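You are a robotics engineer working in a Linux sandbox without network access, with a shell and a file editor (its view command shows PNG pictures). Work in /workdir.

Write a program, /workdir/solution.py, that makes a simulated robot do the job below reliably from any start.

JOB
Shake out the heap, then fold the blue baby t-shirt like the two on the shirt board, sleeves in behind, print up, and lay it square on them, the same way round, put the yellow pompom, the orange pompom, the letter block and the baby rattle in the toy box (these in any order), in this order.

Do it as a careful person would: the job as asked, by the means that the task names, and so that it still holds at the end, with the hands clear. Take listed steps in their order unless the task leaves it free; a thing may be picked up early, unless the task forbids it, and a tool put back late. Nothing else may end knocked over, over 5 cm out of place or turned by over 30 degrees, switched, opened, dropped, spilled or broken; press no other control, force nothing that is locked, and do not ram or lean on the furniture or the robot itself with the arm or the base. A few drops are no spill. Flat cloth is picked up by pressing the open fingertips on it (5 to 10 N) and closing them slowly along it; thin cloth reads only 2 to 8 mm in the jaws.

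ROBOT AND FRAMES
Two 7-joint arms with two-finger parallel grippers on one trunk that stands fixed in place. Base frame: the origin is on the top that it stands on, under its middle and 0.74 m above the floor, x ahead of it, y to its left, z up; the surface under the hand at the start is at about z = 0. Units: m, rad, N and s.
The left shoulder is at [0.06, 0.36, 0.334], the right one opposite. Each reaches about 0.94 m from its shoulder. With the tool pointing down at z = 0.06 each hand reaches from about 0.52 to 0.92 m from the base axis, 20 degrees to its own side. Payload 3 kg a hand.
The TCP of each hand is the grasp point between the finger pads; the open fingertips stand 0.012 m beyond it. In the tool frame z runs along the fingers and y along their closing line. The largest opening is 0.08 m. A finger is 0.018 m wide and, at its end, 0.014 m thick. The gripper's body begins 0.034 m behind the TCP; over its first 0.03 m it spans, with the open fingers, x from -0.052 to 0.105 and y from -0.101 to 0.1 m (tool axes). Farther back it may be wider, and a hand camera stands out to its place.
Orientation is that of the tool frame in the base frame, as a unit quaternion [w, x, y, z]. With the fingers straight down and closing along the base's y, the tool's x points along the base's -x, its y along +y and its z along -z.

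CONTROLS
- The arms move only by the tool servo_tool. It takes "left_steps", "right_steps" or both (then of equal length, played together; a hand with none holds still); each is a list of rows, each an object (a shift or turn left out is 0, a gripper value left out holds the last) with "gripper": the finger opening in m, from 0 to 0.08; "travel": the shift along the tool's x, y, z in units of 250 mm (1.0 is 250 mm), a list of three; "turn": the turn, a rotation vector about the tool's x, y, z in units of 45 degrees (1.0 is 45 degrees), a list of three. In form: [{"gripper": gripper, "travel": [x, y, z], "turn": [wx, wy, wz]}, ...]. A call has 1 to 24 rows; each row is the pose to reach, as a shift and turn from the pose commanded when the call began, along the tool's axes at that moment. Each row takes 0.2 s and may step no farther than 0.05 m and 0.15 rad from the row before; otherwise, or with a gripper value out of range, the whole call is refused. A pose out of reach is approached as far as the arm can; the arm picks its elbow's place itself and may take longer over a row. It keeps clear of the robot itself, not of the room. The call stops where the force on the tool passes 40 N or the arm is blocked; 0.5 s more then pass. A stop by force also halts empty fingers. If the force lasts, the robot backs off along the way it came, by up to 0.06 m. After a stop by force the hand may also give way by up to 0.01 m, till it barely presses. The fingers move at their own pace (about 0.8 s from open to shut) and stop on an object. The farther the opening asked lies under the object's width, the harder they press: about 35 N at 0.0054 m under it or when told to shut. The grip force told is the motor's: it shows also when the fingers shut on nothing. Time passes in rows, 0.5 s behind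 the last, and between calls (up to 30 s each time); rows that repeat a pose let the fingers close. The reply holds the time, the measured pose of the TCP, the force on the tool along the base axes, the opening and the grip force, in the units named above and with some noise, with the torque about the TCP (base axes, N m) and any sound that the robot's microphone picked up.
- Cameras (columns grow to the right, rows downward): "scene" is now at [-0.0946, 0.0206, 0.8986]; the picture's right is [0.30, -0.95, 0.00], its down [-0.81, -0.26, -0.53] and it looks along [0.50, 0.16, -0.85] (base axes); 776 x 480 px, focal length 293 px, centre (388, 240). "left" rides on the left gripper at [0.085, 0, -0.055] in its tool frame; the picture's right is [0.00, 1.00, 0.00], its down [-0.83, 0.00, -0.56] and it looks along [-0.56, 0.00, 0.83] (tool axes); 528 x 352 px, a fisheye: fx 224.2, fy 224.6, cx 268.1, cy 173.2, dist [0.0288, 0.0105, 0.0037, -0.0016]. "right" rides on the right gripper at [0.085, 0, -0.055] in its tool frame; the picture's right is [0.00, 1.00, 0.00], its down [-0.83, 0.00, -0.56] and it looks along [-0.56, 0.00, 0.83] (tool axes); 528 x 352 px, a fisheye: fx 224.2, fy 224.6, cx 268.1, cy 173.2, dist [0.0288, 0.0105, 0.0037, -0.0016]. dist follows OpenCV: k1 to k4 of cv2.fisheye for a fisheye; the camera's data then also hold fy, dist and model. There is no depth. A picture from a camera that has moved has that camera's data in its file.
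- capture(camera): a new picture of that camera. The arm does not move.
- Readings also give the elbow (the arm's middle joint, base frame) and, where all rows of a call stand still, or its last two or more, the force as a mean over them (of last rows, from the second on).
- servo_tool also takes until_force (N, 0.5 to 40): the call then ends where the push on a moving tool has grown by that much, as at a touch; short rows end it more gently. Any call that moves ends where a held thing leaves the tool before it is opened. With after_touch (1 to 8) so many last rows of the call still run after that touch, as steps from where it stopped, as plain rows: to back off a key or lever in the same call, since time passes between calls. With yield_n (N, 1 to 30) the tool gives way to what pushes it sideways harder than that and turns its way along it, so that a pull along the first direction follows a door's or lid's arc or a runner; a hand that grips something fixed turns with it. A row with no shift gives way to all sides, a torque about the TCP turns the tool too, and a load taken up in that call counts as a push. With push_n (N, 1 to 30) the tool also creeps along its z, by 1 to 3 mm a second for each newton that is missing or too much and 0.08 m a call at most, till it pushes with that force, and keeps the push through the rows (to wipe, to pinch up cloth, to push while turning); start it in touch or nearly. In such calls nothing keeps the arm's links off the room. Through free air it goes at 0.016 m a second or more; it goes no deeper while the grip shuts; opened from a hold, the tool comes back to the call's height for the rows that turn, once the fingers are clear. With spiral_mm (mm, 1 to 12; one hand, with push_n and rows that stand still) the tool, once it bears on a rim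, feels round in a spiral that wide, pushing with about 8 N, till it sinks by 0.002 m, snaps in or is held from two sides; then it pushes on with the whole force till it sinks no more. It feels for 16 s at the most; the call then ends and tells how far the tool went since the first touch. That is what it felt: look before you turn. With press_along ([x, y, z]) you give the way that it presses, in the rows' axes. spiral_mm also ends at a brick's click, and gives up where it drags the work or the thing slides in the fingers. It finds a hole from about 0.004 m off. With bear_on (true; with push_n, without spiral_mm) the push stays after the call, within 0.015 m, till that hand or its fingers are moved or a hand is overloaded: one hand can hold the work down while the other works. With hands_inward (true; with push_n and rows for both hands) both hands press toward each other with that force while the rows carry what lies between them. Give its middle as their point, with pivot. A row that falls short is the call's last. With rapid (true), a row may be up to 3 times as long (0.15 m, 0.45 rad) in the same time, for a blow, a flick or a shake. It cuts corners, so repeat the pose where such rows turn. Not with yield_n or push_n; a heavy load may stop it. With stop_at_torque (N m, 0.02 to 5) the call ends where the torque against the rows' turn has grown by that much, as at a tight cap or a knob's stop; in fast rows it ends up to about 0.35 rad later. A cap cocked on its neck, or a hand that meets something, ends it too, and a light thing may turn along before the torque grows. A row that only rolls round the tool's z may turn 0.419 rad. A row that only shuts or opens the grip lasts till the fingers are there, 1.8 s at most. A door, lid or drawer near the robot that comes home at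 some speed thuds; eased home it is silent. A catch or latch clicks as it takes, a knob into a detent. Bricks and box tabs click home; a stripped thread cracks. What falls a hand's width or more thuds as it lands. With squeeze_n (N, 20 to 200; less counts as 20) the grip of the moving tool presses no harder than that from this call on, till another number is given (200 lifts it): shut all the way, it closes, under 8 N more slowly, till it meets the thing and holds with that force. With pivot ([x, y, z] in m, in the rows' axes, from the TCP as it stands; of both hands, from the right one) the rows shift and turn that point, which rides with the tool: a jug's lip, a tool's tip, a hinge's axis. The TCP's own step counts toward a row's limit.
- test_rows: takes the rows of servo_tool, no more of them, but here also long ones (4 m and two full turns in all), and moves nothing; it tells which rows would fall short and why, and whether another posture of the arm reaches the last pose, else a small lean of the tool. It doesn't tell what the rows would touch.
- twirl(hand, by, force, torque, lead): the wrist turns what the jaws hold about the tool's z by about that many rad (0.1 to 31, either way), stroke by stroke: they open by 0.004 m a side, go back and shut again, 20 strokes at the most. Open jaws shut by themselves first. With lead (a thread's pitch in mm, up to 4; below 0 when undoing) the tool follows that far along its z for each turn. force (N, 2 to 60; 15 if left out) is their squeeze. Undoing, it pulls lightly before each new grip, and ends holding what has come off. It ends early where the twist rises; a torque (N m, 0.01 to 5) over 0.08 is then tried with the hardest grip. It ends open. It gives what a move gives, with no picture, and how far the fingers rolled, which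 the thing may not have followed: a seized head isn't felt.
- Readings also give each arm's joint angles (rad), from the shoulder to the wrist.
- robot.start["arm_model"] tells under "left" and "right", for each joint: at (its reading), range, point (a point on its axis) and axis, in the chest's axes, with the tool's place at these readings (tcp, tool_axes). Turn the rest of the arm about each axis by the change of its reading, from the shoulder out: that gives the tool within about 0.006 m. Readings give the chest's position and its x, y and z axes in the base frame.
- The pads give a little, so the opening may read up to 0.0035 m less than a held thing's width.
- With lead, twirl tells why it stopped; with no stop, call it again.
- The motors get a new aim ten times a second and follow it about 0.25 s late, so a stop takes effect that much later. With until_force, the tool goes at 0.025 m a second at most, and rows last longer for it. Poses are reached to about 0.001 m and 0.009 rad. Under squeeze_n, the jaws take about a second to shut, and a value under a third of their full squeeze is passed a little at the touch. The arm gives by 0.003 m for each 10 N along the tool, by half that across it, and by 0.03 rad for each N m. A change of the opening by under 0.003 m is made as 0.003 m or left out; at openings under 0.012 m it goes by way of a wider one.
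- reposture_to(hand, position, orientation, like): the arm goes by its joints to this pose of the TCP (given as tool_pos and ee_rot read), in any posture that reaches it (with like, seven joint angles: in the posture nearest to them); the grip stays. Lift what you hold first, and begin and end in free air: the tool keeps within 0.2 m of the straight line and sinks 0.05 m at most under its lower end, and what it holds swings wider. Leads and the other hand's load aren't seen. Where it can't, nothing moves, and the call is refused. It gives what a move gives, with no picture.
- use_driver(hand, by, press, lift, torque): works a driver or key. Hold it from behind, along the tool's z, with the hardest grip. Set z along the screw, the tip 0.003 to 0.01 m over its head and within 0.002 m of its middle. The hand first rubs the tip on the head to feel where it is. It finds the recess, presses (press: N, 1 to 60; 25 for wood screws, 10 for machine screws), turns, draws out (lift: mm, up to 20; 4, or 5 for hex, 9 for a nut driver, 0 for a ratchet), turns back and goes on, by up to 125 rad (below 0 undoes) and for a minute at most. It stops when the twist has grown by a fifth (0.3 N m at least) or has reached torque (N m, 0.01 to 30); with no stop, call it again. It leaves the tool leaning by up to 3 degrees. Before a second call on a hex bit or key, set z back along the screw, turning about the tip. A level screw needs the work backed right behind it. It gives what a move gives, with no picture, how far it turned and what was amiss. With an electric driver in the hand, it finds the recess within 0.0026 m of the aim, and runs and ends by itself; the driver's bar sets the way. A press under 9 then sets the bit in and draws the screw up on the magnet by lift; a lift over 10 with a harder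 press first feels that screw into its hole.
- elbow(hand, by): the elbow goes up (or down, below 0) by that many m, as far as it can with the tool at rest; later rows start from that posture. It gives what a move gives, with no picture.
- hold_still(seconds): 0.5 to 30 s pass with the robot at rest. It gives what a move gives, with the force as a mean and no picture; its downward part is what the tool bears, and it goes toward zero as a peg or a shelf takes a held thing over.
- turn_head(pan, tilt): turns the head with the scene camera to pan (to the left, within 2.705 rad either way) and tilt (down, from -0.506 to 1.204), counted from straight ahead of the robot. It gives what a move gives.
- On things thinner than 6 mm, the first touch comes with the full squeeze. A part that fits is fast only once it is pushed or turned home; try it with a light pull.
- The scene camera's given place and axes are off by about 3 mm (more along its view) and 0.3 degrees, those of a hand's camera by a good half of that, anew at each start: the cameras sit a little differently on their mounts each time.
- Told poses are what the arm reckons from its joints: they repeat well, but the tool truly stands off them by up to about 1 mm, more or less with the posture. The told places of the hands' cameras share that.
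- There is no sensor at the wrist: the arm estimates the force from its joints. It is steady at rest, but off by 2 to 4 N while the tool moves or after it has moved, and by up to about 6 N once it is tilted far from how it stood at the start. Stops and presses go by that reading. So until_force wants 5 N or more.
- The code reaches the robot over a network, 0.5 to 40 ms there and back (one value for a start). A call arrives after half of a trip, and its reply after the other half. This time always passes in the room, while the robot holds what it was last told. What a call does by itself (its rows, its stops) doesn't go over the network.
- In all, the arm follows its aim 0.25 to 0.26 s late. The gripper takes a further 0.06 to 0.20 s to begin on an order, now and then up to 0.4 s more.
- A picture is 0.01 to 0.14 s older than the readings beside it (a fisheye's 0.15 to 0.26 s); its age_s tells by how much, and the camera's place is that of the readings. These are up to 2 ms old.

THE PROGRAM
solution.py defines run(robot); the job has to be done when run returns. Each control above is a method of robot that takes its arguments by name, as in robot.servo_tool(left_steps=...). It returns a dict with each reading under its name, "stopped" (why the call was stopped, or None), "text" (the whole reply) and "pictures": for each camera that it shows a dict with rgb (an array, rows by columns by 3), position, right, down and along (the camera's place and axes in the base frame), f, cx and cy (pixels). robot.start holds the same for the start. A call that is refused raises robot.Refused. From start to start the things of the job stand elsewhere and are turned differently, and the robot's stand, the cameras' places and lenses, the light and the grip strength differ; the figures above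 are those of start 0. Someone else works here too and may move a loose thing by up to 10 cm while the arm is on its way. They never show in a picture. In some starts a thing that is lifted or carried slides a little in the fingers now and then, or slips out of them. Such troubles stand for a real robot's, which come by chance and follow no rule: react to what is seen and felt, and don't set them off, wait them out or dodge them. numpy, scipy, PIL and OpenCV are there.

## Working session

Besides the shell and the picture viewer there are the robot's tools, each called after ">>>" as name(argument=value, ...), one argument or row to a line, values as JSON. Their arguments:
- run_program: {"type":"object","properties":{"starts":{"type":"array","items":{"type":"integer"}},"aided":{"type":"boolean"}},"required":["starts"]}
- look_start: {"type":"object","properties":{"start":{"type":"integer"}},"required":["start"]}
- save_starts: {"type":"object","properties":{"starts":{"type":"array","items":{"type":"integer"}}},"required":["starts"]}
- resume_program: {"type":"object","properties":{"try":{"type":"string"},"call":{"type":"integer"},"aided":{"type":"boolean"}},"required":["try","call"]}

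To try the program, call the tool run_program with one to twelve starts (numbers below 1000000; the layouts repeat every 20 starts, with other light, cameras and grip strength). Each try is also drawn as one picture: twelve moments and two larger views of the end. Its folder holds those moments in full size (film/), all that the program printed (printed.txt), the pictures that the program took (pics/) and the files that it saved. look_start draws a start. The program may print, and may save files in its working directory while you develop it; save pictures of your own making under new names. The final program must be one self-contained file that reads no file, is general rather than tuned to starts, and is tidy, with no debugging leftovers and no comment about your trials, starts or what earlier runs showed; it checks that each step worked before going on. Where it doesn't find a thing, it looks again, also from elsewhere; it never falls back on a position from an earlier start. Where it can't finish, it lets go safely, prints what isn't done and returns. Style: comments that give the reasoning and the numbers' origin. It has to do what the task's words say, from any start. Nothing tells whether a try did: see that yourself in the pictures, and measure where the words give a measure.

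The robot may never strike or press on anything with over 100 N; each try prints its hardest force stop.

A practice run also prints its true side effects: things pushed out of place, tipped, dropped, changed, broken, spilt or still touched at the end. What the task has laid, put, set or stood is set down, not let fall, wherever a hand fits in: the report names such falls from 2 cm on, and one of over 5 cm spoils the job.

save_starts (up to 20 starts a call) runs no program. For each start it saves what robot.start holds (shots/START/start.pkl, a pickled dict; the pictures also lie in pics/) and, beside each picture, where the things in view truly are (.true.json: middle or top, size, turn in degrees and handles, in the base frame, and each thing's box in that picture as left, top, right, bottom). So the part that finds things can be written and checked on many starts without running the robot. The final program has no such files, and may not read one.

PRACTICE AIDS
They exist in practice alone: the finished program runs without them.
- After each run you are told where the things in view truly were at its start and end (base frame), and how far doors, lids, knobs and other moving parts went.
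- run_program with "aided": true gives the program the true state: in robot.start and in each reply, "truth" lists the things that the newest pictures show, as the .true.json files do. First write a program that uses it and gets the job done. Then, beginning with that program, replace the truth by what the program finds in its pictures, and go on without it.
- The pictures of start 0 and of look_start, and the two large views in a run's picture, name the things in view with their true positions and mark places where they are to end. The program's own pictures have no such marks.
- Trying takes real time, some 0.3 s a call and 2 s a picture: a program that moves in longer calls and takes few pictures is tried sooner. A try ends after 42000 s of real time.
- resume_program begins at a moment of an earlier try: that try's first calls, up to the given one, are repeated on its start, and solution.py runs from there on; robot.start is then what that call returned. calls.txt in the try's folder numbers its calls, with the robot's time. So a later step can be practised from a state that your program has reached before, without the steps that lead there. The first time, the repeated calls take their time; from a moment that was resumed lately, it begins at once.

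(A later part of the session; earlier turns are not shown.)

View /workdir/pics/b.png

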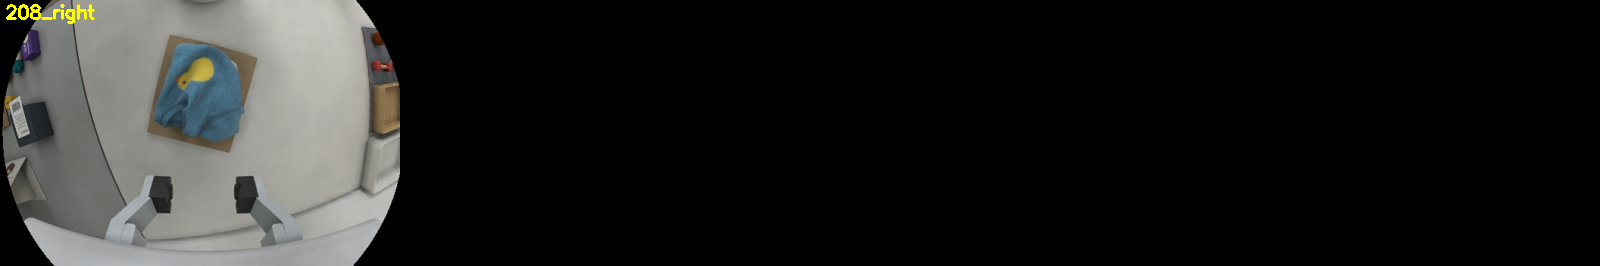

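View /workdir/pics/a.png

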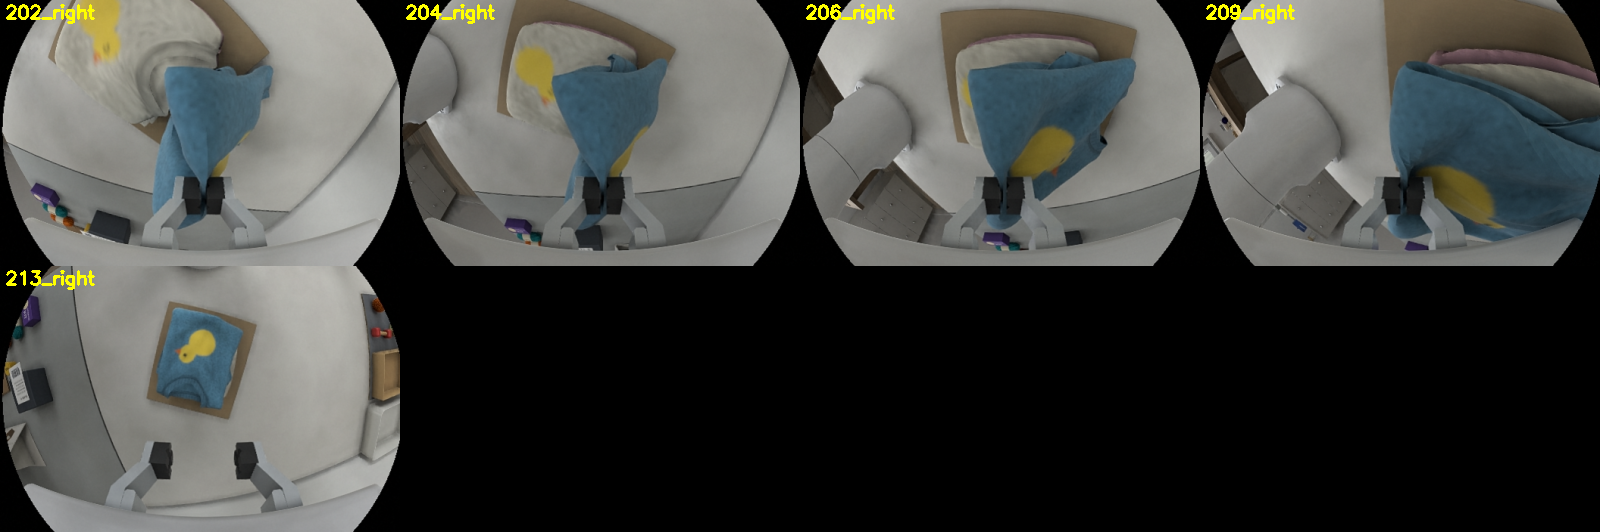

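```bash
cd /workdir; cat dev/piles.py | head -30; cat t_plan.py | head -40; cat dev/t_tow.py; cat dev/e7.py; cat dev/log.py; cat src/70_toys.py
```

```text
import json,glob,pickle,numpy as np
for f in sorted(glob.glob('src/[1-5]*.py')): exec(open(f).read())
for s in range(20):
    T={}
    for f in glob.glob(f'shots/{s}/**/*.true.json',recursive=True):
        j=json.load(open(f)); 
        for t in (j if isinstance(j,list) else j.get('things',j.get('truth'))): T.setdefault(t['name'],t)
    st=pickle.load(open(f'shots/{s}/start.pkl','rb'))
    p=find_pile([st['pictures']['scene']]) or find_pile([st['pictures']['right']])
    print(s, None if p is None else (p.at.round(3).tolist(), round(np.degrees(p.heading))), [ {k:v for k,v in t.items() if k not in('name','box')} for n,t in T.items() if 'board' in n and 'toy' not in n or 'folded' in n][:1])
import os,glob,sys,time,json; os.chdir('/tmp')
for f in sorted(glob.glob('/workdir/src/[1-7]*.py')): exec(open(f).read())
sys.path.insert(0,'/workdir'); import common as C
note=print
PT={0:(0.449,-0.544,3),2:(0.387,-0.342,5),3:(0.483,-0.539,11),5:(0.427,-0.523,-4),7:(0.488,-0.461,37),8:(0.452,-0.326,31),9:(0.444,-0.567,31),10:(0.378,-0.373,-26),11:(0.419,-0.535,29),12:(0.428,-0.46,13),14:(0.396,-0.519,-15),17:(0.444,-0.431,-13),18:(0.349,-0.473,-37),1:(0.467,-0.449,-9),4:(0.475,-0.41,1),6:(0.43,-0.55,12),13:(0.44,-0.40,-24),15:(0.43,-0.45,-22),16:(0.335,-0.425,-25),19:(0.435,-0.5,35)}
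def desk(s):
    T=json.load(open(f'/workdir/shots/{s}/pics/000_scene.true.json'))['things']
    tb=[t for t in T if t['name']=='toy box' and 'centre' in t][0]
    return Desk(Place(tb['centre'][:2],np.radians(tb['yaw']+90)),Place(PT[s][:2],np.radians(PT[s][2])),[t for t in T if t['name']=='sewing tub'][0]['centre'][1]-0.139)
if __name__=='__main__':
  fmt=lambda c,p:f'{np.sqrt(c)*1000:2.0f} {p.world((0.17,0))[0]:.2f},{p.world((0.17,0))[1]:5.2f} {np.degrees(p.heading):3.0f}'
  for s in map(int,sys.argv[1:]):
    d=desk(s); P=Planner(d); out=f'{s:2d} lane {d.lane:.2f}'; t=time.time()
    far=min(d.wall-0.11,0.65); poses={'left':Pose((far-0.41,d.lane+0.12),0.36,-np.pi/2),'right':Pose((far-0.03,d.lane+0.12),0.36,0)}
    hold=Hold((0.235,0.19),(0.235,-0.19)); c,p,_,_=P.landings(hold,hold.grips,poses,(0,1))[0]; out+=' stretch '+fmt(c,p)
    for flip in (0,1):
        o=[(c+l[0],l[1],crossing(l[2])) for c,poses,grips in P.takings(p,HEM) for l in P.landings(HEM,grips,poses,[flip])[:1]]
        c,q,x=min(o,key=lambda o:o[0]); out+=f' | {fmt(c,q)} x{np.degrees(x):4.0f} fold {np.sqrt(P.folding(q))*1000:2.0f} re {np.sqrt(min(t[0] for t in P.takings(q,HEM)))*1000:2.0f}'
    print(out,round(time.time()-t,1),flush=True)
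import sys; exec(open('/workdir/t_plan.py').read().split("if __name__")[0])
class O: pass
S=2.2; tiles=[]
def px(p): return np.round((CORNER-np.asarray(p))[...,::-1]/CELL/S*1.0-(60,-10)).astype(np.int32)
for s in map(int,sys.argv[1:]):
    d=desk(s); K=Stacker.__new__(Stacker); K.desk=d; row=[]
    for h in (230,70,30,320):
        h=np.radians(h); b=O(); b.sides=PILE_SIZE; b.place=Place(np.array((0.43,d.lane))-0.09*unit(h),h+np.pi)
        t=time.time(); R=K.routes(b,d.pile); im=np.full((175,230,3),255,np.uint8)
        for pl,si,top in [*d.blocks,(d.pile,PILE_SIZE,0)]: cv2.polylines(im,[px(pl.world(rectangle(*si)))],True,(0,0,0),1)
        if R:
            c,poses,r,run=R[0]; side=np.sign(wrap(poses[0].facing-h))
            for p in poses[::4]+poses[-1:]:
                cv2.polylines(im,[px(Place(p.at,p.facing-side*np.pi/2).world(TOWED[[0,2,8,6]]))],True,(230,170,120),1)
            cv2.polylines(im,[px([p.at for p in poses])],False,(0,0,255),1)
            cv2.putText(im,f'{s} c{np.sqrt(c):.3f} r{r} s{run} {side:.0f}',(2,170),0,0.4,(0,0,0))
        row.append(im)
    tiles.append(np.hstack(row))
cv2.imwrite('/workdir/pics/tow.png',np.vstack(tiles)); print(time.time()-t)
import traceback
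def planning(g):
    Rig.call=_call
    for s in [8,2,7,10,16,17,18,4,5,13,15,1,12,14,19,11,9,6,3,0][LANE-900::1]:
        d=DESKS[s]; d=Desk(Place(d[0],d[1]),Place(d[2],d[3]),d[4]); S=Shirt(g,d); P=S.plan; t=time.time(); out=f'{s}'
        poses={'left':Pose((0.3,d.lane+0.22),0.36,-0.7),'right':Pose((0.6,d.lane-0.02),0.36,-0.7)}
        c,p,ends,way=P.landings(DIAGONAL,DIAGONAL.grips,poses,(0,1))[0]
        c,poses,grips=min(P.takings(p,SHOULDERS),key=lambda t:t[0])
        c,p,ends,way=P.landings(SHOULDERS,grips,poses[0],(0,1))[0]
        c,poses,grips=min(P.takings(p,HEM),key=lambda t:t[0]); o=p.heading+np.pi
        poses=next((q for q in poses if S.can(each(q,lambda x:descent(x,o)))),None)
        if poses is None: note(s,'no taking'); continue
        for flip in (0,1):
            out+=' |'
            for c,q,ends,way in P.landings(HEM,grips,poses,[flip])[:8]:
                li,la=P.laying(poses,ends,way,HEM.drop)
                a=S.can({h:descent(poses[h],o)+li[h]+la[h] for h in HANDS})
                f=a and S.foldable(q); n=f and all(S.foldable(Place(q.at+x,q.heading)) for x in LANDING_SCATTER)
                out+=f' {np.degrees(q.heading):.0f}:{np.sqrt(c)*1000:.0f}'+('**' if n else '*' if f else '' if a else 'x')
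                if n: break
        note(out,round(time.time()-t))
        if time.time()-_T0>3300: break
def run(robot):
    global HIGH_RISE
    g=Rig(robot)
    if 900<=LANE<920: g.park(); return planning(g)
    d=survey(g); note('box',d.box.at,d.box.heading,'pile',d.pile.at,d.pile.heading,'lane',d.lane)
    S=Shirt(g,d); K=Stacker(S)
    if LANE%20 in (2,16): HIGH_RISE=0.09; note('HIGH RISE')
    try:
        place=S.open_out()
        note('STAGE sides')
        place,blob=S.fold_sides(place)
        note('STAGE across')
        middle=S.fold_across(place,blob)
        g.park()
        note('STAGE pile')
        K.find_pile_again()
        b=K.look_at(middle)
        K.tow(b,d.pile)
        b=K.look_at(d.pile.at)
        note('on pile',d.pile.own(b.place.at),np.degrees(wrap(b.place.heading-d.pile.heading)).round(1),'miss',b.miss(d.pile).round(3))
        K.slide(b,d.pile)
        b=K.look_at(d.pile.at)
        note('on pile',d.pile.own(b.place.at),np.degrees(wrap(b.place.heading-d.pile.heading)).round(1),'miss',b.miss(d.pile).round(3))
        g.park(); g.picture('scene')
    except Exception as e:
        note('FAILED',traceback.format_exc()[-600:])
        try: S.put_down()
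        except Exception as e: note('put_down',e)
DESKS={0: ([0.472, 0.168], -0.035, (0.449, -0.544), 0.052, 0.062), 1: ([0.474, 0.176], 0.052, (0.467, -0.449), -0.157, 0.041), 2: ([0.429, 0.255], 0.0, (0.387, -0.342), 0.087, 0.141), 3: ([0.467, 0.184], -0.017, (0.483, -0.539), 0.192, 0.062), 4: ([0.469, 0.186], 0.052, (0.475, -0.41), 0.017, 0.041), 5: ([0.416, 0.146], -0.087, (0.427, -0.523), -0.07, 0.041), 6: ([0.479, 0.155], 0.0, (0.43, -0.55), 0.209, 0.041), 7: ([0.465, 0.165], 0.017, (0.488, -0.461), 0.646, 0.017), 8: ([0.471, 0.235], -0.052, (0.452, -0.326), 0.541, 0.135), 9: ([0.479, 0.155], 0.0, (0.444, -0.567), 0.541, 0.041), 10: ([0.479, 0.255], 0.0, (0.378, -0.373), -0.454, 0.141), 11: ([0.473, 0.12], 0.0, (0.419, -0.535), 0.506, 0.033), 12: ([0.478, 0.271], 0.0, (0.428, -0.46), 0.227, 0.141), 13: ([0.465, 0.247], -0.035, (0.44, -0.4), -0.419, 0.095), 14: ([0.467, 0.199], -0.017, (0.396, -0.519), -0.262, 0.024), 15: ([0.464, 0.23], -0.052, (0.43, -0.45), -0.384, 0.096), 16: ([0.479, 0.205], 0.0, (0.335, -0.425), -0.436, 0.091), 17: ([0.468, 0.163], 0.0, (0.444, -0.431), -0.227, 0.094), 18: ([0.479, 0.155], 0.0, (0.349, -0.473), -0.646, 0.024), 19: ([0.476, 0.191], 0.017, (0.435, -0.5), 0.611, 0.041)}


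# ---- development only
import time, json, os
_LOG = open('log.txt', 'a'); _T0 = time.time()
try: LANE = int(os.getcwd().split('start')[-1])
except ValueError: LANE = 0
np.set_printoptions(precision=3, suppress=True, linewidth=200)
def note(*a): print(*a, file=_LOG, flush=True)
_call = Rig.call
_N = [0]
def _logged(self, tool, **kw):
    r = _call(self, tool, **kw); _N[0] += 1; l = self.state
    if tool == 'capture':
        note(f"   #{_N[0]} pic {kw['camera']}")
        for t in r.get('truth', []) or []:
            if 'blue' in t['name']: note('      truth', json.dumps({k: t[k] for k in t if k not in ('name', 'box')}).replace(' ', ''))
    elif tool == 'test_rows':
        if 'every row' not in r['text']: note(f'   #{_N[0]} test:', r['text'][:230].replace('\n', ' '))
    else:
        hs = [h for h in HANDS if h + '_steps' in kw] or HANDS
        note(f"   #{_N[0]} [{time.time()-_T0:.0f}s t={l['t']:.1f}]", tool if tool != 'servo_tool' else len(kw[hs[0] + '_steps']), *[k for k in kw if 'steps' not in k],
             ' '.join(f"{h[0]}:{np.round(l[h+'_tool_pos'],3).tolist()} Fz{l[h+'_force'][2]:.0f} w{l[h+'_gripper_width']*1000:.1f} e{l[h+'_elbow'][2]:.2f}".replace(', ', ',') for h in hs), (l['stopped'] or '')[:110], 'SHORT' if 'out of reach' in r.get('text','') else '')
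    return r
Rig.call = _logged
def report(s): note('SETBACK', str(s)[:300])


# ---------------------------------------------------------------- the toys

# Where each toy goes in the box (its axes) and the bearing along which the jaws close there. The
# fingers then have room beside every toy in turn; the pompoms, which roll, come last.
SLOTS = {RATTLE: ((0, -0.042), np.pi / 2), BLOCK: ((-0.008, 0.058), 0),
         YELLOW: ((0.04, 0.018), np.pi / 2), ORANGE: ((-0.04, 0.018), np.pi / 2)}
BOX_INSIDE = BOX_SIZE - 0.006
CARRY_HEIGHT = 0.105    # a held toy hangs up to 0.03 under the TCP and has to clear the rim
RELEASE = 0.013         # the jaws open this much wider than a toy's unsqueezed width to let it go
LEANS = (0, -0.15, 0.15, -0.3, 0.3, -0.45, 0.45)    # about the closing line, so both fingertips stay level


def ease(pose):
    """How easy a pose is for the right arm, on the scale of a gap in m.

    Its wrist, 0.25 up the tool, is best 0.22 or more from the left shoulder and within 0.76 of its own.
    """
    wrist = pose.at + 0.25 * pose.lean
    excess = max(0.22 - length(wrist - SHOULDER['left']), 0) + max(length(wrist - SHOULDER['right']) - 0.76, 0)
    return -0.1 * excess - 0.008 * length(pose.lean) - 0.001 * abs(wrist_turn('right', pose))


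def footprint(toy, flare):
    """Points round a held toy and the fingers, with y along the closing line; fingers thicken upward."""
    fingers = edge_points(rectangle(0.018, toy.width + RELEASE + 2 * flare), 0.009)[0]
    if toy in (YELLOW, ORANGE):
        return np.vstack([fingers, toy.sides[0] / 2 * unit(np.arange(12) * np.pi / 6)])
    return np.vstack([fingers, edge_points(rectangle(*toy.sides), 0.009)[0]])


def gap_to_toys(points, toys):
    gaps = [length(points - place.at) - toy.sides[0] / 2 if toy in (YELLOW, ORANGE) else gap_to(place, toy.sides, points)
            for toy, place in toys.items()]
    return np.min([np.ones(points.shape[:-1]), *gaps], 0).min(-1)


class Toys:
    """The right hand carries the toys, since they lie too near the left arm's foot. The left one watches."""

    def __init__(self, rig, desk):
        self.rig, self.desk, self.box = rig, desk, desk.box
        self.places, self.set_down = {}, {}

    def in_box(self, place):
        return gap_to(self.box, BOX_INSIDE, place.at) < 0

    def ground(self, place):
        if self.in_box(place):
            return BOX_FLOOR
        return TOY_BOARD_TOP if gap_to(self.desk.toy_board, (0.35, 0.2), place.at) < 0 else 0.0

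    def overview(self, shift):
        """Find the box and the toys from the right hand; the other cameras fill in what it misses."""
        self.rig.move({'right': Pose(self.box.at + (-0.09, -0.15) + shift, 0.34, np.pi / 2),
                       'left': Pose(self.box.at + (-0.03, 0.33), 0.4, -np.pi / 2, lean=(0, 0.25))}, rest=1)
        box, self.places = None, {}
        for camera in ('right', 'left', 'scene'):
            pictures = [self.rig.picture(camera)]
            box = box or find_box(pictures)
            self.places = {**find_toys(pictures, box or self.box), **self.places}
            if box and len(self.places) == len(SLOTS):
                break
        if box is None:
            raise Setback('the toy box was not found')
        self.box = box
        # A toy that was felt to land in the box and shows nowhere else lies hidden behind a wall.
        for toy, own in self.set_down.items():
            self.places.setdefault(toy, Place(box.world(own.at), box.heading + own.heading))

    def room(self, others):
        toys = [(place, toy.sides, self.ground(place) + 2 * toy.half_height) for toy, place in others.items()]
        return functools.partial(room_among, [*self.desk.fixed, (self.box, BOX_SIZE, BOX_RIM), *toys])

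    def best(self, options, height):
        """Of (merit, pose) pairs, the best pose that the arm can come down to from that height."""
        options = [(merit + ease(pose), pose) for merit, pose in options if abs(wrist_turn('right', pose)) < WRIST_RANGE]
        for _, pose in sorted(options, key=lambda option: -option[0])[:20]:
            if self.rig.reaches({'right': [pose.raised(height), pose]}):
                return pose
        raise Setback('a toy or its place in the box is out of reach')

    def grasp_pose(self, toy):
        """A pose with room for the hand and for the fingers, which open to 0.011 a side of the toy."""
        place, opening, count = self.places[toy], toy.width + 0.022, {RATTLE: 2, BLOCK: 4}.get(toy, 16)
        others = {other: at for other, at in self.places.items() if other is not toy}
        # The TCP stays high enough for the gripper's body to pass over the box's rim.
        z = self.ground(place) + max(toy.half_height, 0.021) + (0.006 if toy is BLOCK else 0)
        options = []
        for facing, lean in itertools.product(place.heading + 2 * np.pi * np.arange(count) / count, LEANS):
            pose = Pose(place.at, z, facing, opening, lean * unit(facing))
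            fingers = Place(pose.at, facing).world(edge_points(rectangle(0.018, opening + 0.04))[0])
            walls = np.abs(gap_to(self.box, BOX_SIZE, fingers)).min()
            if hand_room(self.room(others), pose) > 0.004:
                options.append((min(gap_to_toys(fingers, others), walls, 0.012), pose))
        return self.best(options, 0.14)

    def pick(self, toy):
        """Grasp a toy where the hand's own camera has just seen it; gives the pose of the grasp."""
        for _ in range(3):
            pose = self.grasp_pose(toy)
            self.rig.move({'right': pose.raised(0.14)}, rest=1)
            seen = find_toys([self.rig.picture('right')], self.box).get(toy)
            if seen is None:
                raise Setback(f'the {toy.name} is no longer where it was seen')
            self.places[toy] = seen
            askew = wrap(seen.heading - pose.facing, np.pi if toy is RATTLE else np.pi / 2) * (toy in (RATTLE, BLOCK))
            if length(seen.at - pose.at) < 0.015 and abs(askew) < 0.3:
                break
        pose = pose.but(at=seen.at, facing=pose.facing + askew, lean=turned(pose.lean, askew))
        self.rig.move({'right': pose.raised(0.075)})
        self.rig.feel_down({'right': pose})
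        if self.rig.pose('right').z > pose.z + 0.005:
            raise Setback(f'the hand stopped short of the {toy.name}')
        self.rig.grip({'right': 0})
        # A pompom squeezes to half its width; a block that reads too wide is held by its corners.
        if not self.holds(toy) or self.rig.opening('right') > toy.width + 0.007:
            raise Setback(f'the jaws did not get the {toy.name}')
        return pose.but(grip=0)

    def holds(self, toy):
        return self.rig.opening('right') > 0.25 * toy.width

    def slot(self, toy, grasp):
        """Where to set the toy down: near its slot, but clear of the walls and of what is in the box."""
        own, closing = SLOTS[toy]
        others = {other: at for other, at in self.places.items() if other is not toy}
        spots = self.box.world(np.stack(np.meshgrid(*[np.arange(-0.064, 0.065, 0.004)] * 2), -1).reshape(-1, 2))
        z, options = grasp.z - self.ground(self.places[toy]) + BOX_FLOOR, []
        # A pompom may be set down at any lean; the others keep near the lean that they were taken at.
        taken = float(grasp.lean @ unit(grasp.facing))
        for quarter in range(4):
            facing = self.box.heading + closing + (quarter + 1) * np.pi / 2
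            low, high = (spots[:, None] + turned(footprint(toy, flare), facing) for flare in (0.018, 0.026))
            gap = np.minimum(gap_to_toys(low, others), -gap_to(self.box, BOX_INSIDE, high).max(1))
            merit = np.minimum(gap, 0.007) - 0.05 * length(spots - self.box.world(own)) - 0.003 * (quarter % 2)
            for lean in LEANS if toy in (YELLOW, ORANGE) else taken + np.array([0, -0.12, 0.12]):
                pose = Pose((0, 0), z, facing, 0, lean * unit(facing))
                merits = np.where(hand_room(self.room(others), pose, spots) > 0.002, merit, -1)
                if merits.max() > -0.02:
                    options.append((merits.max(), pose.but(at=spots[merits.argmax()])))
        return self.best(options, CARRY_HEIGHT)

    def lower(self, pose):
        """Lower a held toy till it touches; gives how far over the pose that was."""
        self.rig.feel_down({'right': pose.raised(pose.z - 0.004)})
        return self.rig.pose('right').z - pose.z

    def let_go(self, opening):
        self.rig.grip({'right': opening})
        self.rig.move({'right': self.rig.pose('right').raised(0.14)})

    def watch(self):
        """The cardboard round the box as the left hand sees it."""
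        view = TopView([self.rig.picture('left')], BOX_RIM)
        return (view.cardboard() & view.seen & (gap_to(self.box, BOX_SIZE, GRID) < 0.1)).astype(np.uint8)

    def carry(self, toy):
        self.set_down.pop(toy, None)
        before = cv2.dilate(self.watch(), square(5))
        grasp = self.pick(toy)
        try:
            self.rig.move({'right': grasp.raised(CARRY_HEIGHT)})
            pose = self.slot(toy, grasp)
            self.rig.move({'right': pose.raised(CARRY_HEIGHT)})
            # The hand hides much of the box now, but a box shifted by 0.02 shows more new cardboard than a toy has.
            if (self.watch() > before).sum() * CELL ** 2 > 0.003:
                raise Setback('the toy box has been moved')
            # A toy that has slid in the fingers touches early, but by less than another toy's height.
            if self.lower(pose) > 0.02 or not self.holds(toy):
                raise Setback(f'the {toy.name} did not get down into the box')
        except Setback:
            if self.holds(toy):
                self.rig.move({'right': [self.rig.pose('right').raised(CARRY_HEIGHT), grasp.raised(CARRY_HEIGHT)]})
                self.lower(grasp)
            raise
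        self.set_down[toy] = Place(self.box.own(pose.at), pose.facing - self.box.heading)
        self.let_go(toy.width + RELEASE)

    def put_away(self):
        tries, missing = dict.fromkeys(SLOTS, 0), list(SLOTS)
        shifts = itertools.cycle([(0.06, -0.05), (-0.06, -0.03), (0, 0.04)])
        shift = (0, 0)
        self.rig.park()
        for _ in range(4 * len(SLOTS)):
            try:
                self.overview(shift)
                missing = [toy for toy in SLOTS if toy not in self.places or not self.in_box(self.places[toy])]
                if not missing:
                    return
                shown = [toy for toy in missing if toy in self.places]
                if not shown:
                    raise Setback('a toy was not found')
                toy = min(shown, key=lambda toy: tries[toy] // 2)
                tries[toy] += 1
                self.carry(toy)
                shift = (0, 0)
            except Setback as setback:
                report(setback)
                self.let_go(0.065)
                self.rig.park()
                shift = next(shifts)
        raise GiveUp('not in the toy box: ' + ', '.join(toy.name for toy in missing))
```

```bash
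cd /workdir; cp -r src bak/src_026; grep -av '#' runs/019_start16/log.txt | grep -av truth | cut -c1-400 | tail -4; cat runs/*/log.txt | grep -a '^   #' | grep -av 'pic\|test:' | sed -E 's/.* e[0-9.]+ //' | sed -E 's/[0-9.]+/N/g' | sort | uniq -c | sort -rn | head -14 | cut -c1-170; cat build.sh; cat dev/t_land.py; cat lg.py; cat mock.py | head -60
```

```text
[([0.268, 0.111], 0.04), ([0.263, 0.08], 0.04), ([0.253, 0.052], 0.04), ([0.238, 0.025], 0.04), ([0.218, 0.002], 0.054), ([0.194, -0.017], 0.082), ([0.167, -0.031], 0.108), ([0.137, -0.04], 0.13), ([0.107, -0.0], 0.163), ([0.077, 0.0], 0.197), ([0.047, 0.0], 0.197), ([0.02, -0.0], 0.185), ([-0.005, 0.0], 0.162), ([-0.02, -0.0], 0.146), ([-0.035, -0.0], 0.13), ([-0.05, -0.0], 0.108), ([-0.065, -0.0
bundle [ 0.339 -0.431] -30.2 sides [0.178 0.146] fill 0.94
on pile [-0.002 -0.008] -3.8
   2314  
    290    #N [Ns t=N] N r:[N,N,N] FzN wN gN 
    232    #N [Ns t=N] N r:[N,N,N] Fz-N wN gN 
     96    #N [Ns t=N] N l:[N,-N,N] FzN wN gN 
     92 stopped in row N (right hand): the force on the tool changed by as much as was asked; the commanded pose now l 
     78 stopped in row N (left hand): the force on the tool changed by as much as was asked; the commanded pose now li 
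     65    #N [Ns t=N] N until_force r:[N,N,N] FzN wN gN stopped in row N (right hand): the force on the tool changed by as much as was asked; the commanded pose now l
     62    #N [Ns t=N] N r:[N,-N,N] FzN wN gN 
     57  SHORT
     45    #N [Ns t=N] N l:[N,-N,N] Fz-N wN gN 
     43    #N [Ns t=N] N until_force r:[N,N,N] FzN wN gN 
     38    #N [Ns t=N] N l:[N,-N,N] FzN wN gN r:[N,-N,N] FzN wN gN 
     35    #N [Ns t=N] N l:[N,N,N] Fz-N wN gN r:[N,N,N] Fz-N wN gN 
     32    #N [Ns t=N] N l:[N,-N,N] Fz-N wN gN r:[N,-N,N] FzN wN gN 
#!/bin/sh
cat src/[1-7]*.py dev/log.py dev/$1.py > solution.py && python3 -m pyflakes solution.py 2>/dev/null; python3 -c "import ast;ast.parse(open('solution.py').read())" && wc -l solution.py
import sys; exec(open('/workdir/t_plan.py').read().split("if __name__")[0])
f=lambda c,p:f'{np.sqrt(c)*1000:3.0f} {p.world((0.17,0))[0]:.2f},{p.world((0.17,0))[1]:5.2f} {np.degrees(p.heading):3.0f}'
for s in map(int,sys.argv[1:]):
    d=desk(s); P=Planner(d); out=f'{s:2d}'; t=time.time()
    poses={'left':Pose((0.3,d.lane+0.22),0.36,0.9+np.pi+0.9),'right':Pose((0.6,d.lane-0.02),0.36,0.9-0.9)}
    poses['left'].facing=-0.7; poses['right'].facing=-0.7
    c,p,ends,way=P.landings(DIAGONAL,DIAGONAL.grips,poses,(0,1))[0]; out+=f' st {np.sqrt(c)*1000:3.0f} {ends.mean(0).round(2)} {np.degrees(bearing(way)):4.0f}'
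    c,poses,grips=min(P.takings(p,SHOULDERS),key=lambda t:t[0]); out+=f' take {np.sqrt(c)*1000:3.0f}'
    c,p,ends,way=P.landings(SHOULDERS,grips,poses[0],(0,1))[0]; out+=' | sh '+f(c,p)
    c,poses,grips=min(P.takings(p,HEM),key=lambda t:t[0])
    for flip in (0,1):
        c,q,_,_=P.landings(HEM,grips,poses[0],[flip])[0]; out+=' | '+f(c,q)+' f'+str([int(1000*np.sqrt(P.fold(q.world(g),q.world(k))[0])) for g,k in FOLDS])
    print(out,round(time.time()-t),flush=True)
import sys,re
for r in sys.argv[1:]:
    print('==',r); n=''
    for l in open(f'runs/{r}/log.txt'):
        m=re.match(r'\s+#(\d+)',l)
        if m: n=m[1]
        if not l.startswith('   ') or 'SHORT' in l: print(f'#{n}',l.rstrip()[:260])
# dry run of the program against a kinematic stand-in, to catch coding errors
import os,glob,sys,pickle,json,traceback; os.chdir('/tmp')
for f in sorted(glob.glob('/workdir/src/[1-8]*.py')): exec(open(f).read())
sys.path.insert(0,'/workdir'); import common as C
np.set_printoptions(precision=3,suppress=True,linewidth=200)
note=print; LANE=0
src=open('/workdir/t_plan.py').read(); exec(src[src.index('PT='):src.index('if __name__')])
class Mock:
    class Refused(Exception): pass
    def __init__(s,st=0):
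        s.start=pickle.load(open(f'/workdir/shots/{st}/start.pkl','rb')); s.st={k:v for k,v in s.start.items() if k!='pictures'}
        s.poly=None; s.z=0.004; s.rows=0; s.calls=0
        s.P={h:(np.array(s.st[h+'_tool_pos']),STRAIGHT_DOWN.copy()) for h in HANDS}
    def rep(s,**k):
        for h in HANDS:
            s.st[h+'_tool_pos']=s.P[h][0].tolist(); x,y,z,w=Rotation.from_matrix(s.P[h][1]).as_quat(); s.st[h+'_ee_rot']=[w,x,y,z]
        s.calls+=1
        return {**s.st,'stopped':None,'text':'every row is in reach',**k}
    def turn_head(s,**k): return s.rep()
    def reposture_to(s,hand,position,orientation,like):
        w,x,y,z=orientation; s.P[hand]=(np.array(position),Rotation.from_quat([x,y,z,w]).as_matrix()); return s.rep()
    def hold_still(s,**k): return s.rep()
    def test_rows(s,**k): return {'text':'every row is in reach'}
    def servo_tool(s,left_steps=None,right_steps=None,rapid=False,**k):
        for h,rows in zip(HANDS,(left_steps,right_steps)):
            if not rows: continue
            assert len(rows)<=24
            p,R=s.P[h]; lp,lR=p,R
            for r in rows:
                q=p+R@np.array(r.get('travel',[0,0,0]))*0.25; Q=R@Rotation.from_rotvec(np.array(r.get('turn',[0,0,0]))*np.pi/4).as_matrix()
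                m=3 if rapid else 1
                if length(q-lp)>0.05*m or Rotation.from_matrix(lR.T@Q).magnitude()>0.15*m: raise s.Refused(f'row too long {length(q-lp)}')
                lp,lR=q,Q
                if 'gripper' in r: assert 0<=r['gripper']<=0.08; s.st[h+'_gripper_width']=max(r['gripper'],0.004)
            lp=lp.copy(); lp[2]=max(lp[2],0.012); s.P[h]=(lp,lR)
        s.rows+=len(left_steps or right_steps)+2.5
        return s.rep()
    def capture(s,camera):
        p=dict(s.start['pictures'][camera])
        if camera!='scene':
            t,R=s.P[camera]; p.update(position=t+R@[0.085,0,-0.055],right=R@[0,1,0],down=R@[-0.83,0,-0.56],along=R@[-0.56,0,0.83])
        im=np.full(p['rgb'].shape,150,np.uint8)
        for poly,col in s.poly:
            q=edge_points(poly,0.004)[0]; u,v=project(p,np.c_[q,np.full(len(q),s.z)])
            cv2.fillPoly(im,[np.round(np.c_[u-0.5,v-0.5]*16).astype(np.int32)],col,shift=4)
        p['rgb']=im; return s.rep(pictures={camera:p})
BLUE=(60,100,130)
def attempt(name,f):
    r0=M.rows
    try: r=f(); print('OK',name,round((M.rows-r0)*0.2,1),'s'); return r
    except (Setback,GiveUp) as e: print('setback',name,e)
    except Exception: print('ERROR',name); traceback.print_exc()
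if __name__=='__main__':
    M=Mock(0); g=Rig(M); d=desk(0); S=Shirt(g,d)
    P=Place((0.55,-0.3),np.radians(130)); M.poly=[(P.world(SHIRT.polygon),BLUE)]
    blob=attempt('look',S.look); place=SHIRT.find(blob)[0]
    attempt('loosen',lambda:S.loosen(blob)); attempt('stretch',lambda:S.stretch_out(blob,0))
    for h in HOLDS: print(attempt('lay',lambda:S.lay_out(place,blob,h)))
    P=Place((0.55,-0.06),np.radians(230)); M.poly=[(P.world(SHIRT.polygon),BLUE)]
    attempt('open',S.open_out)
```

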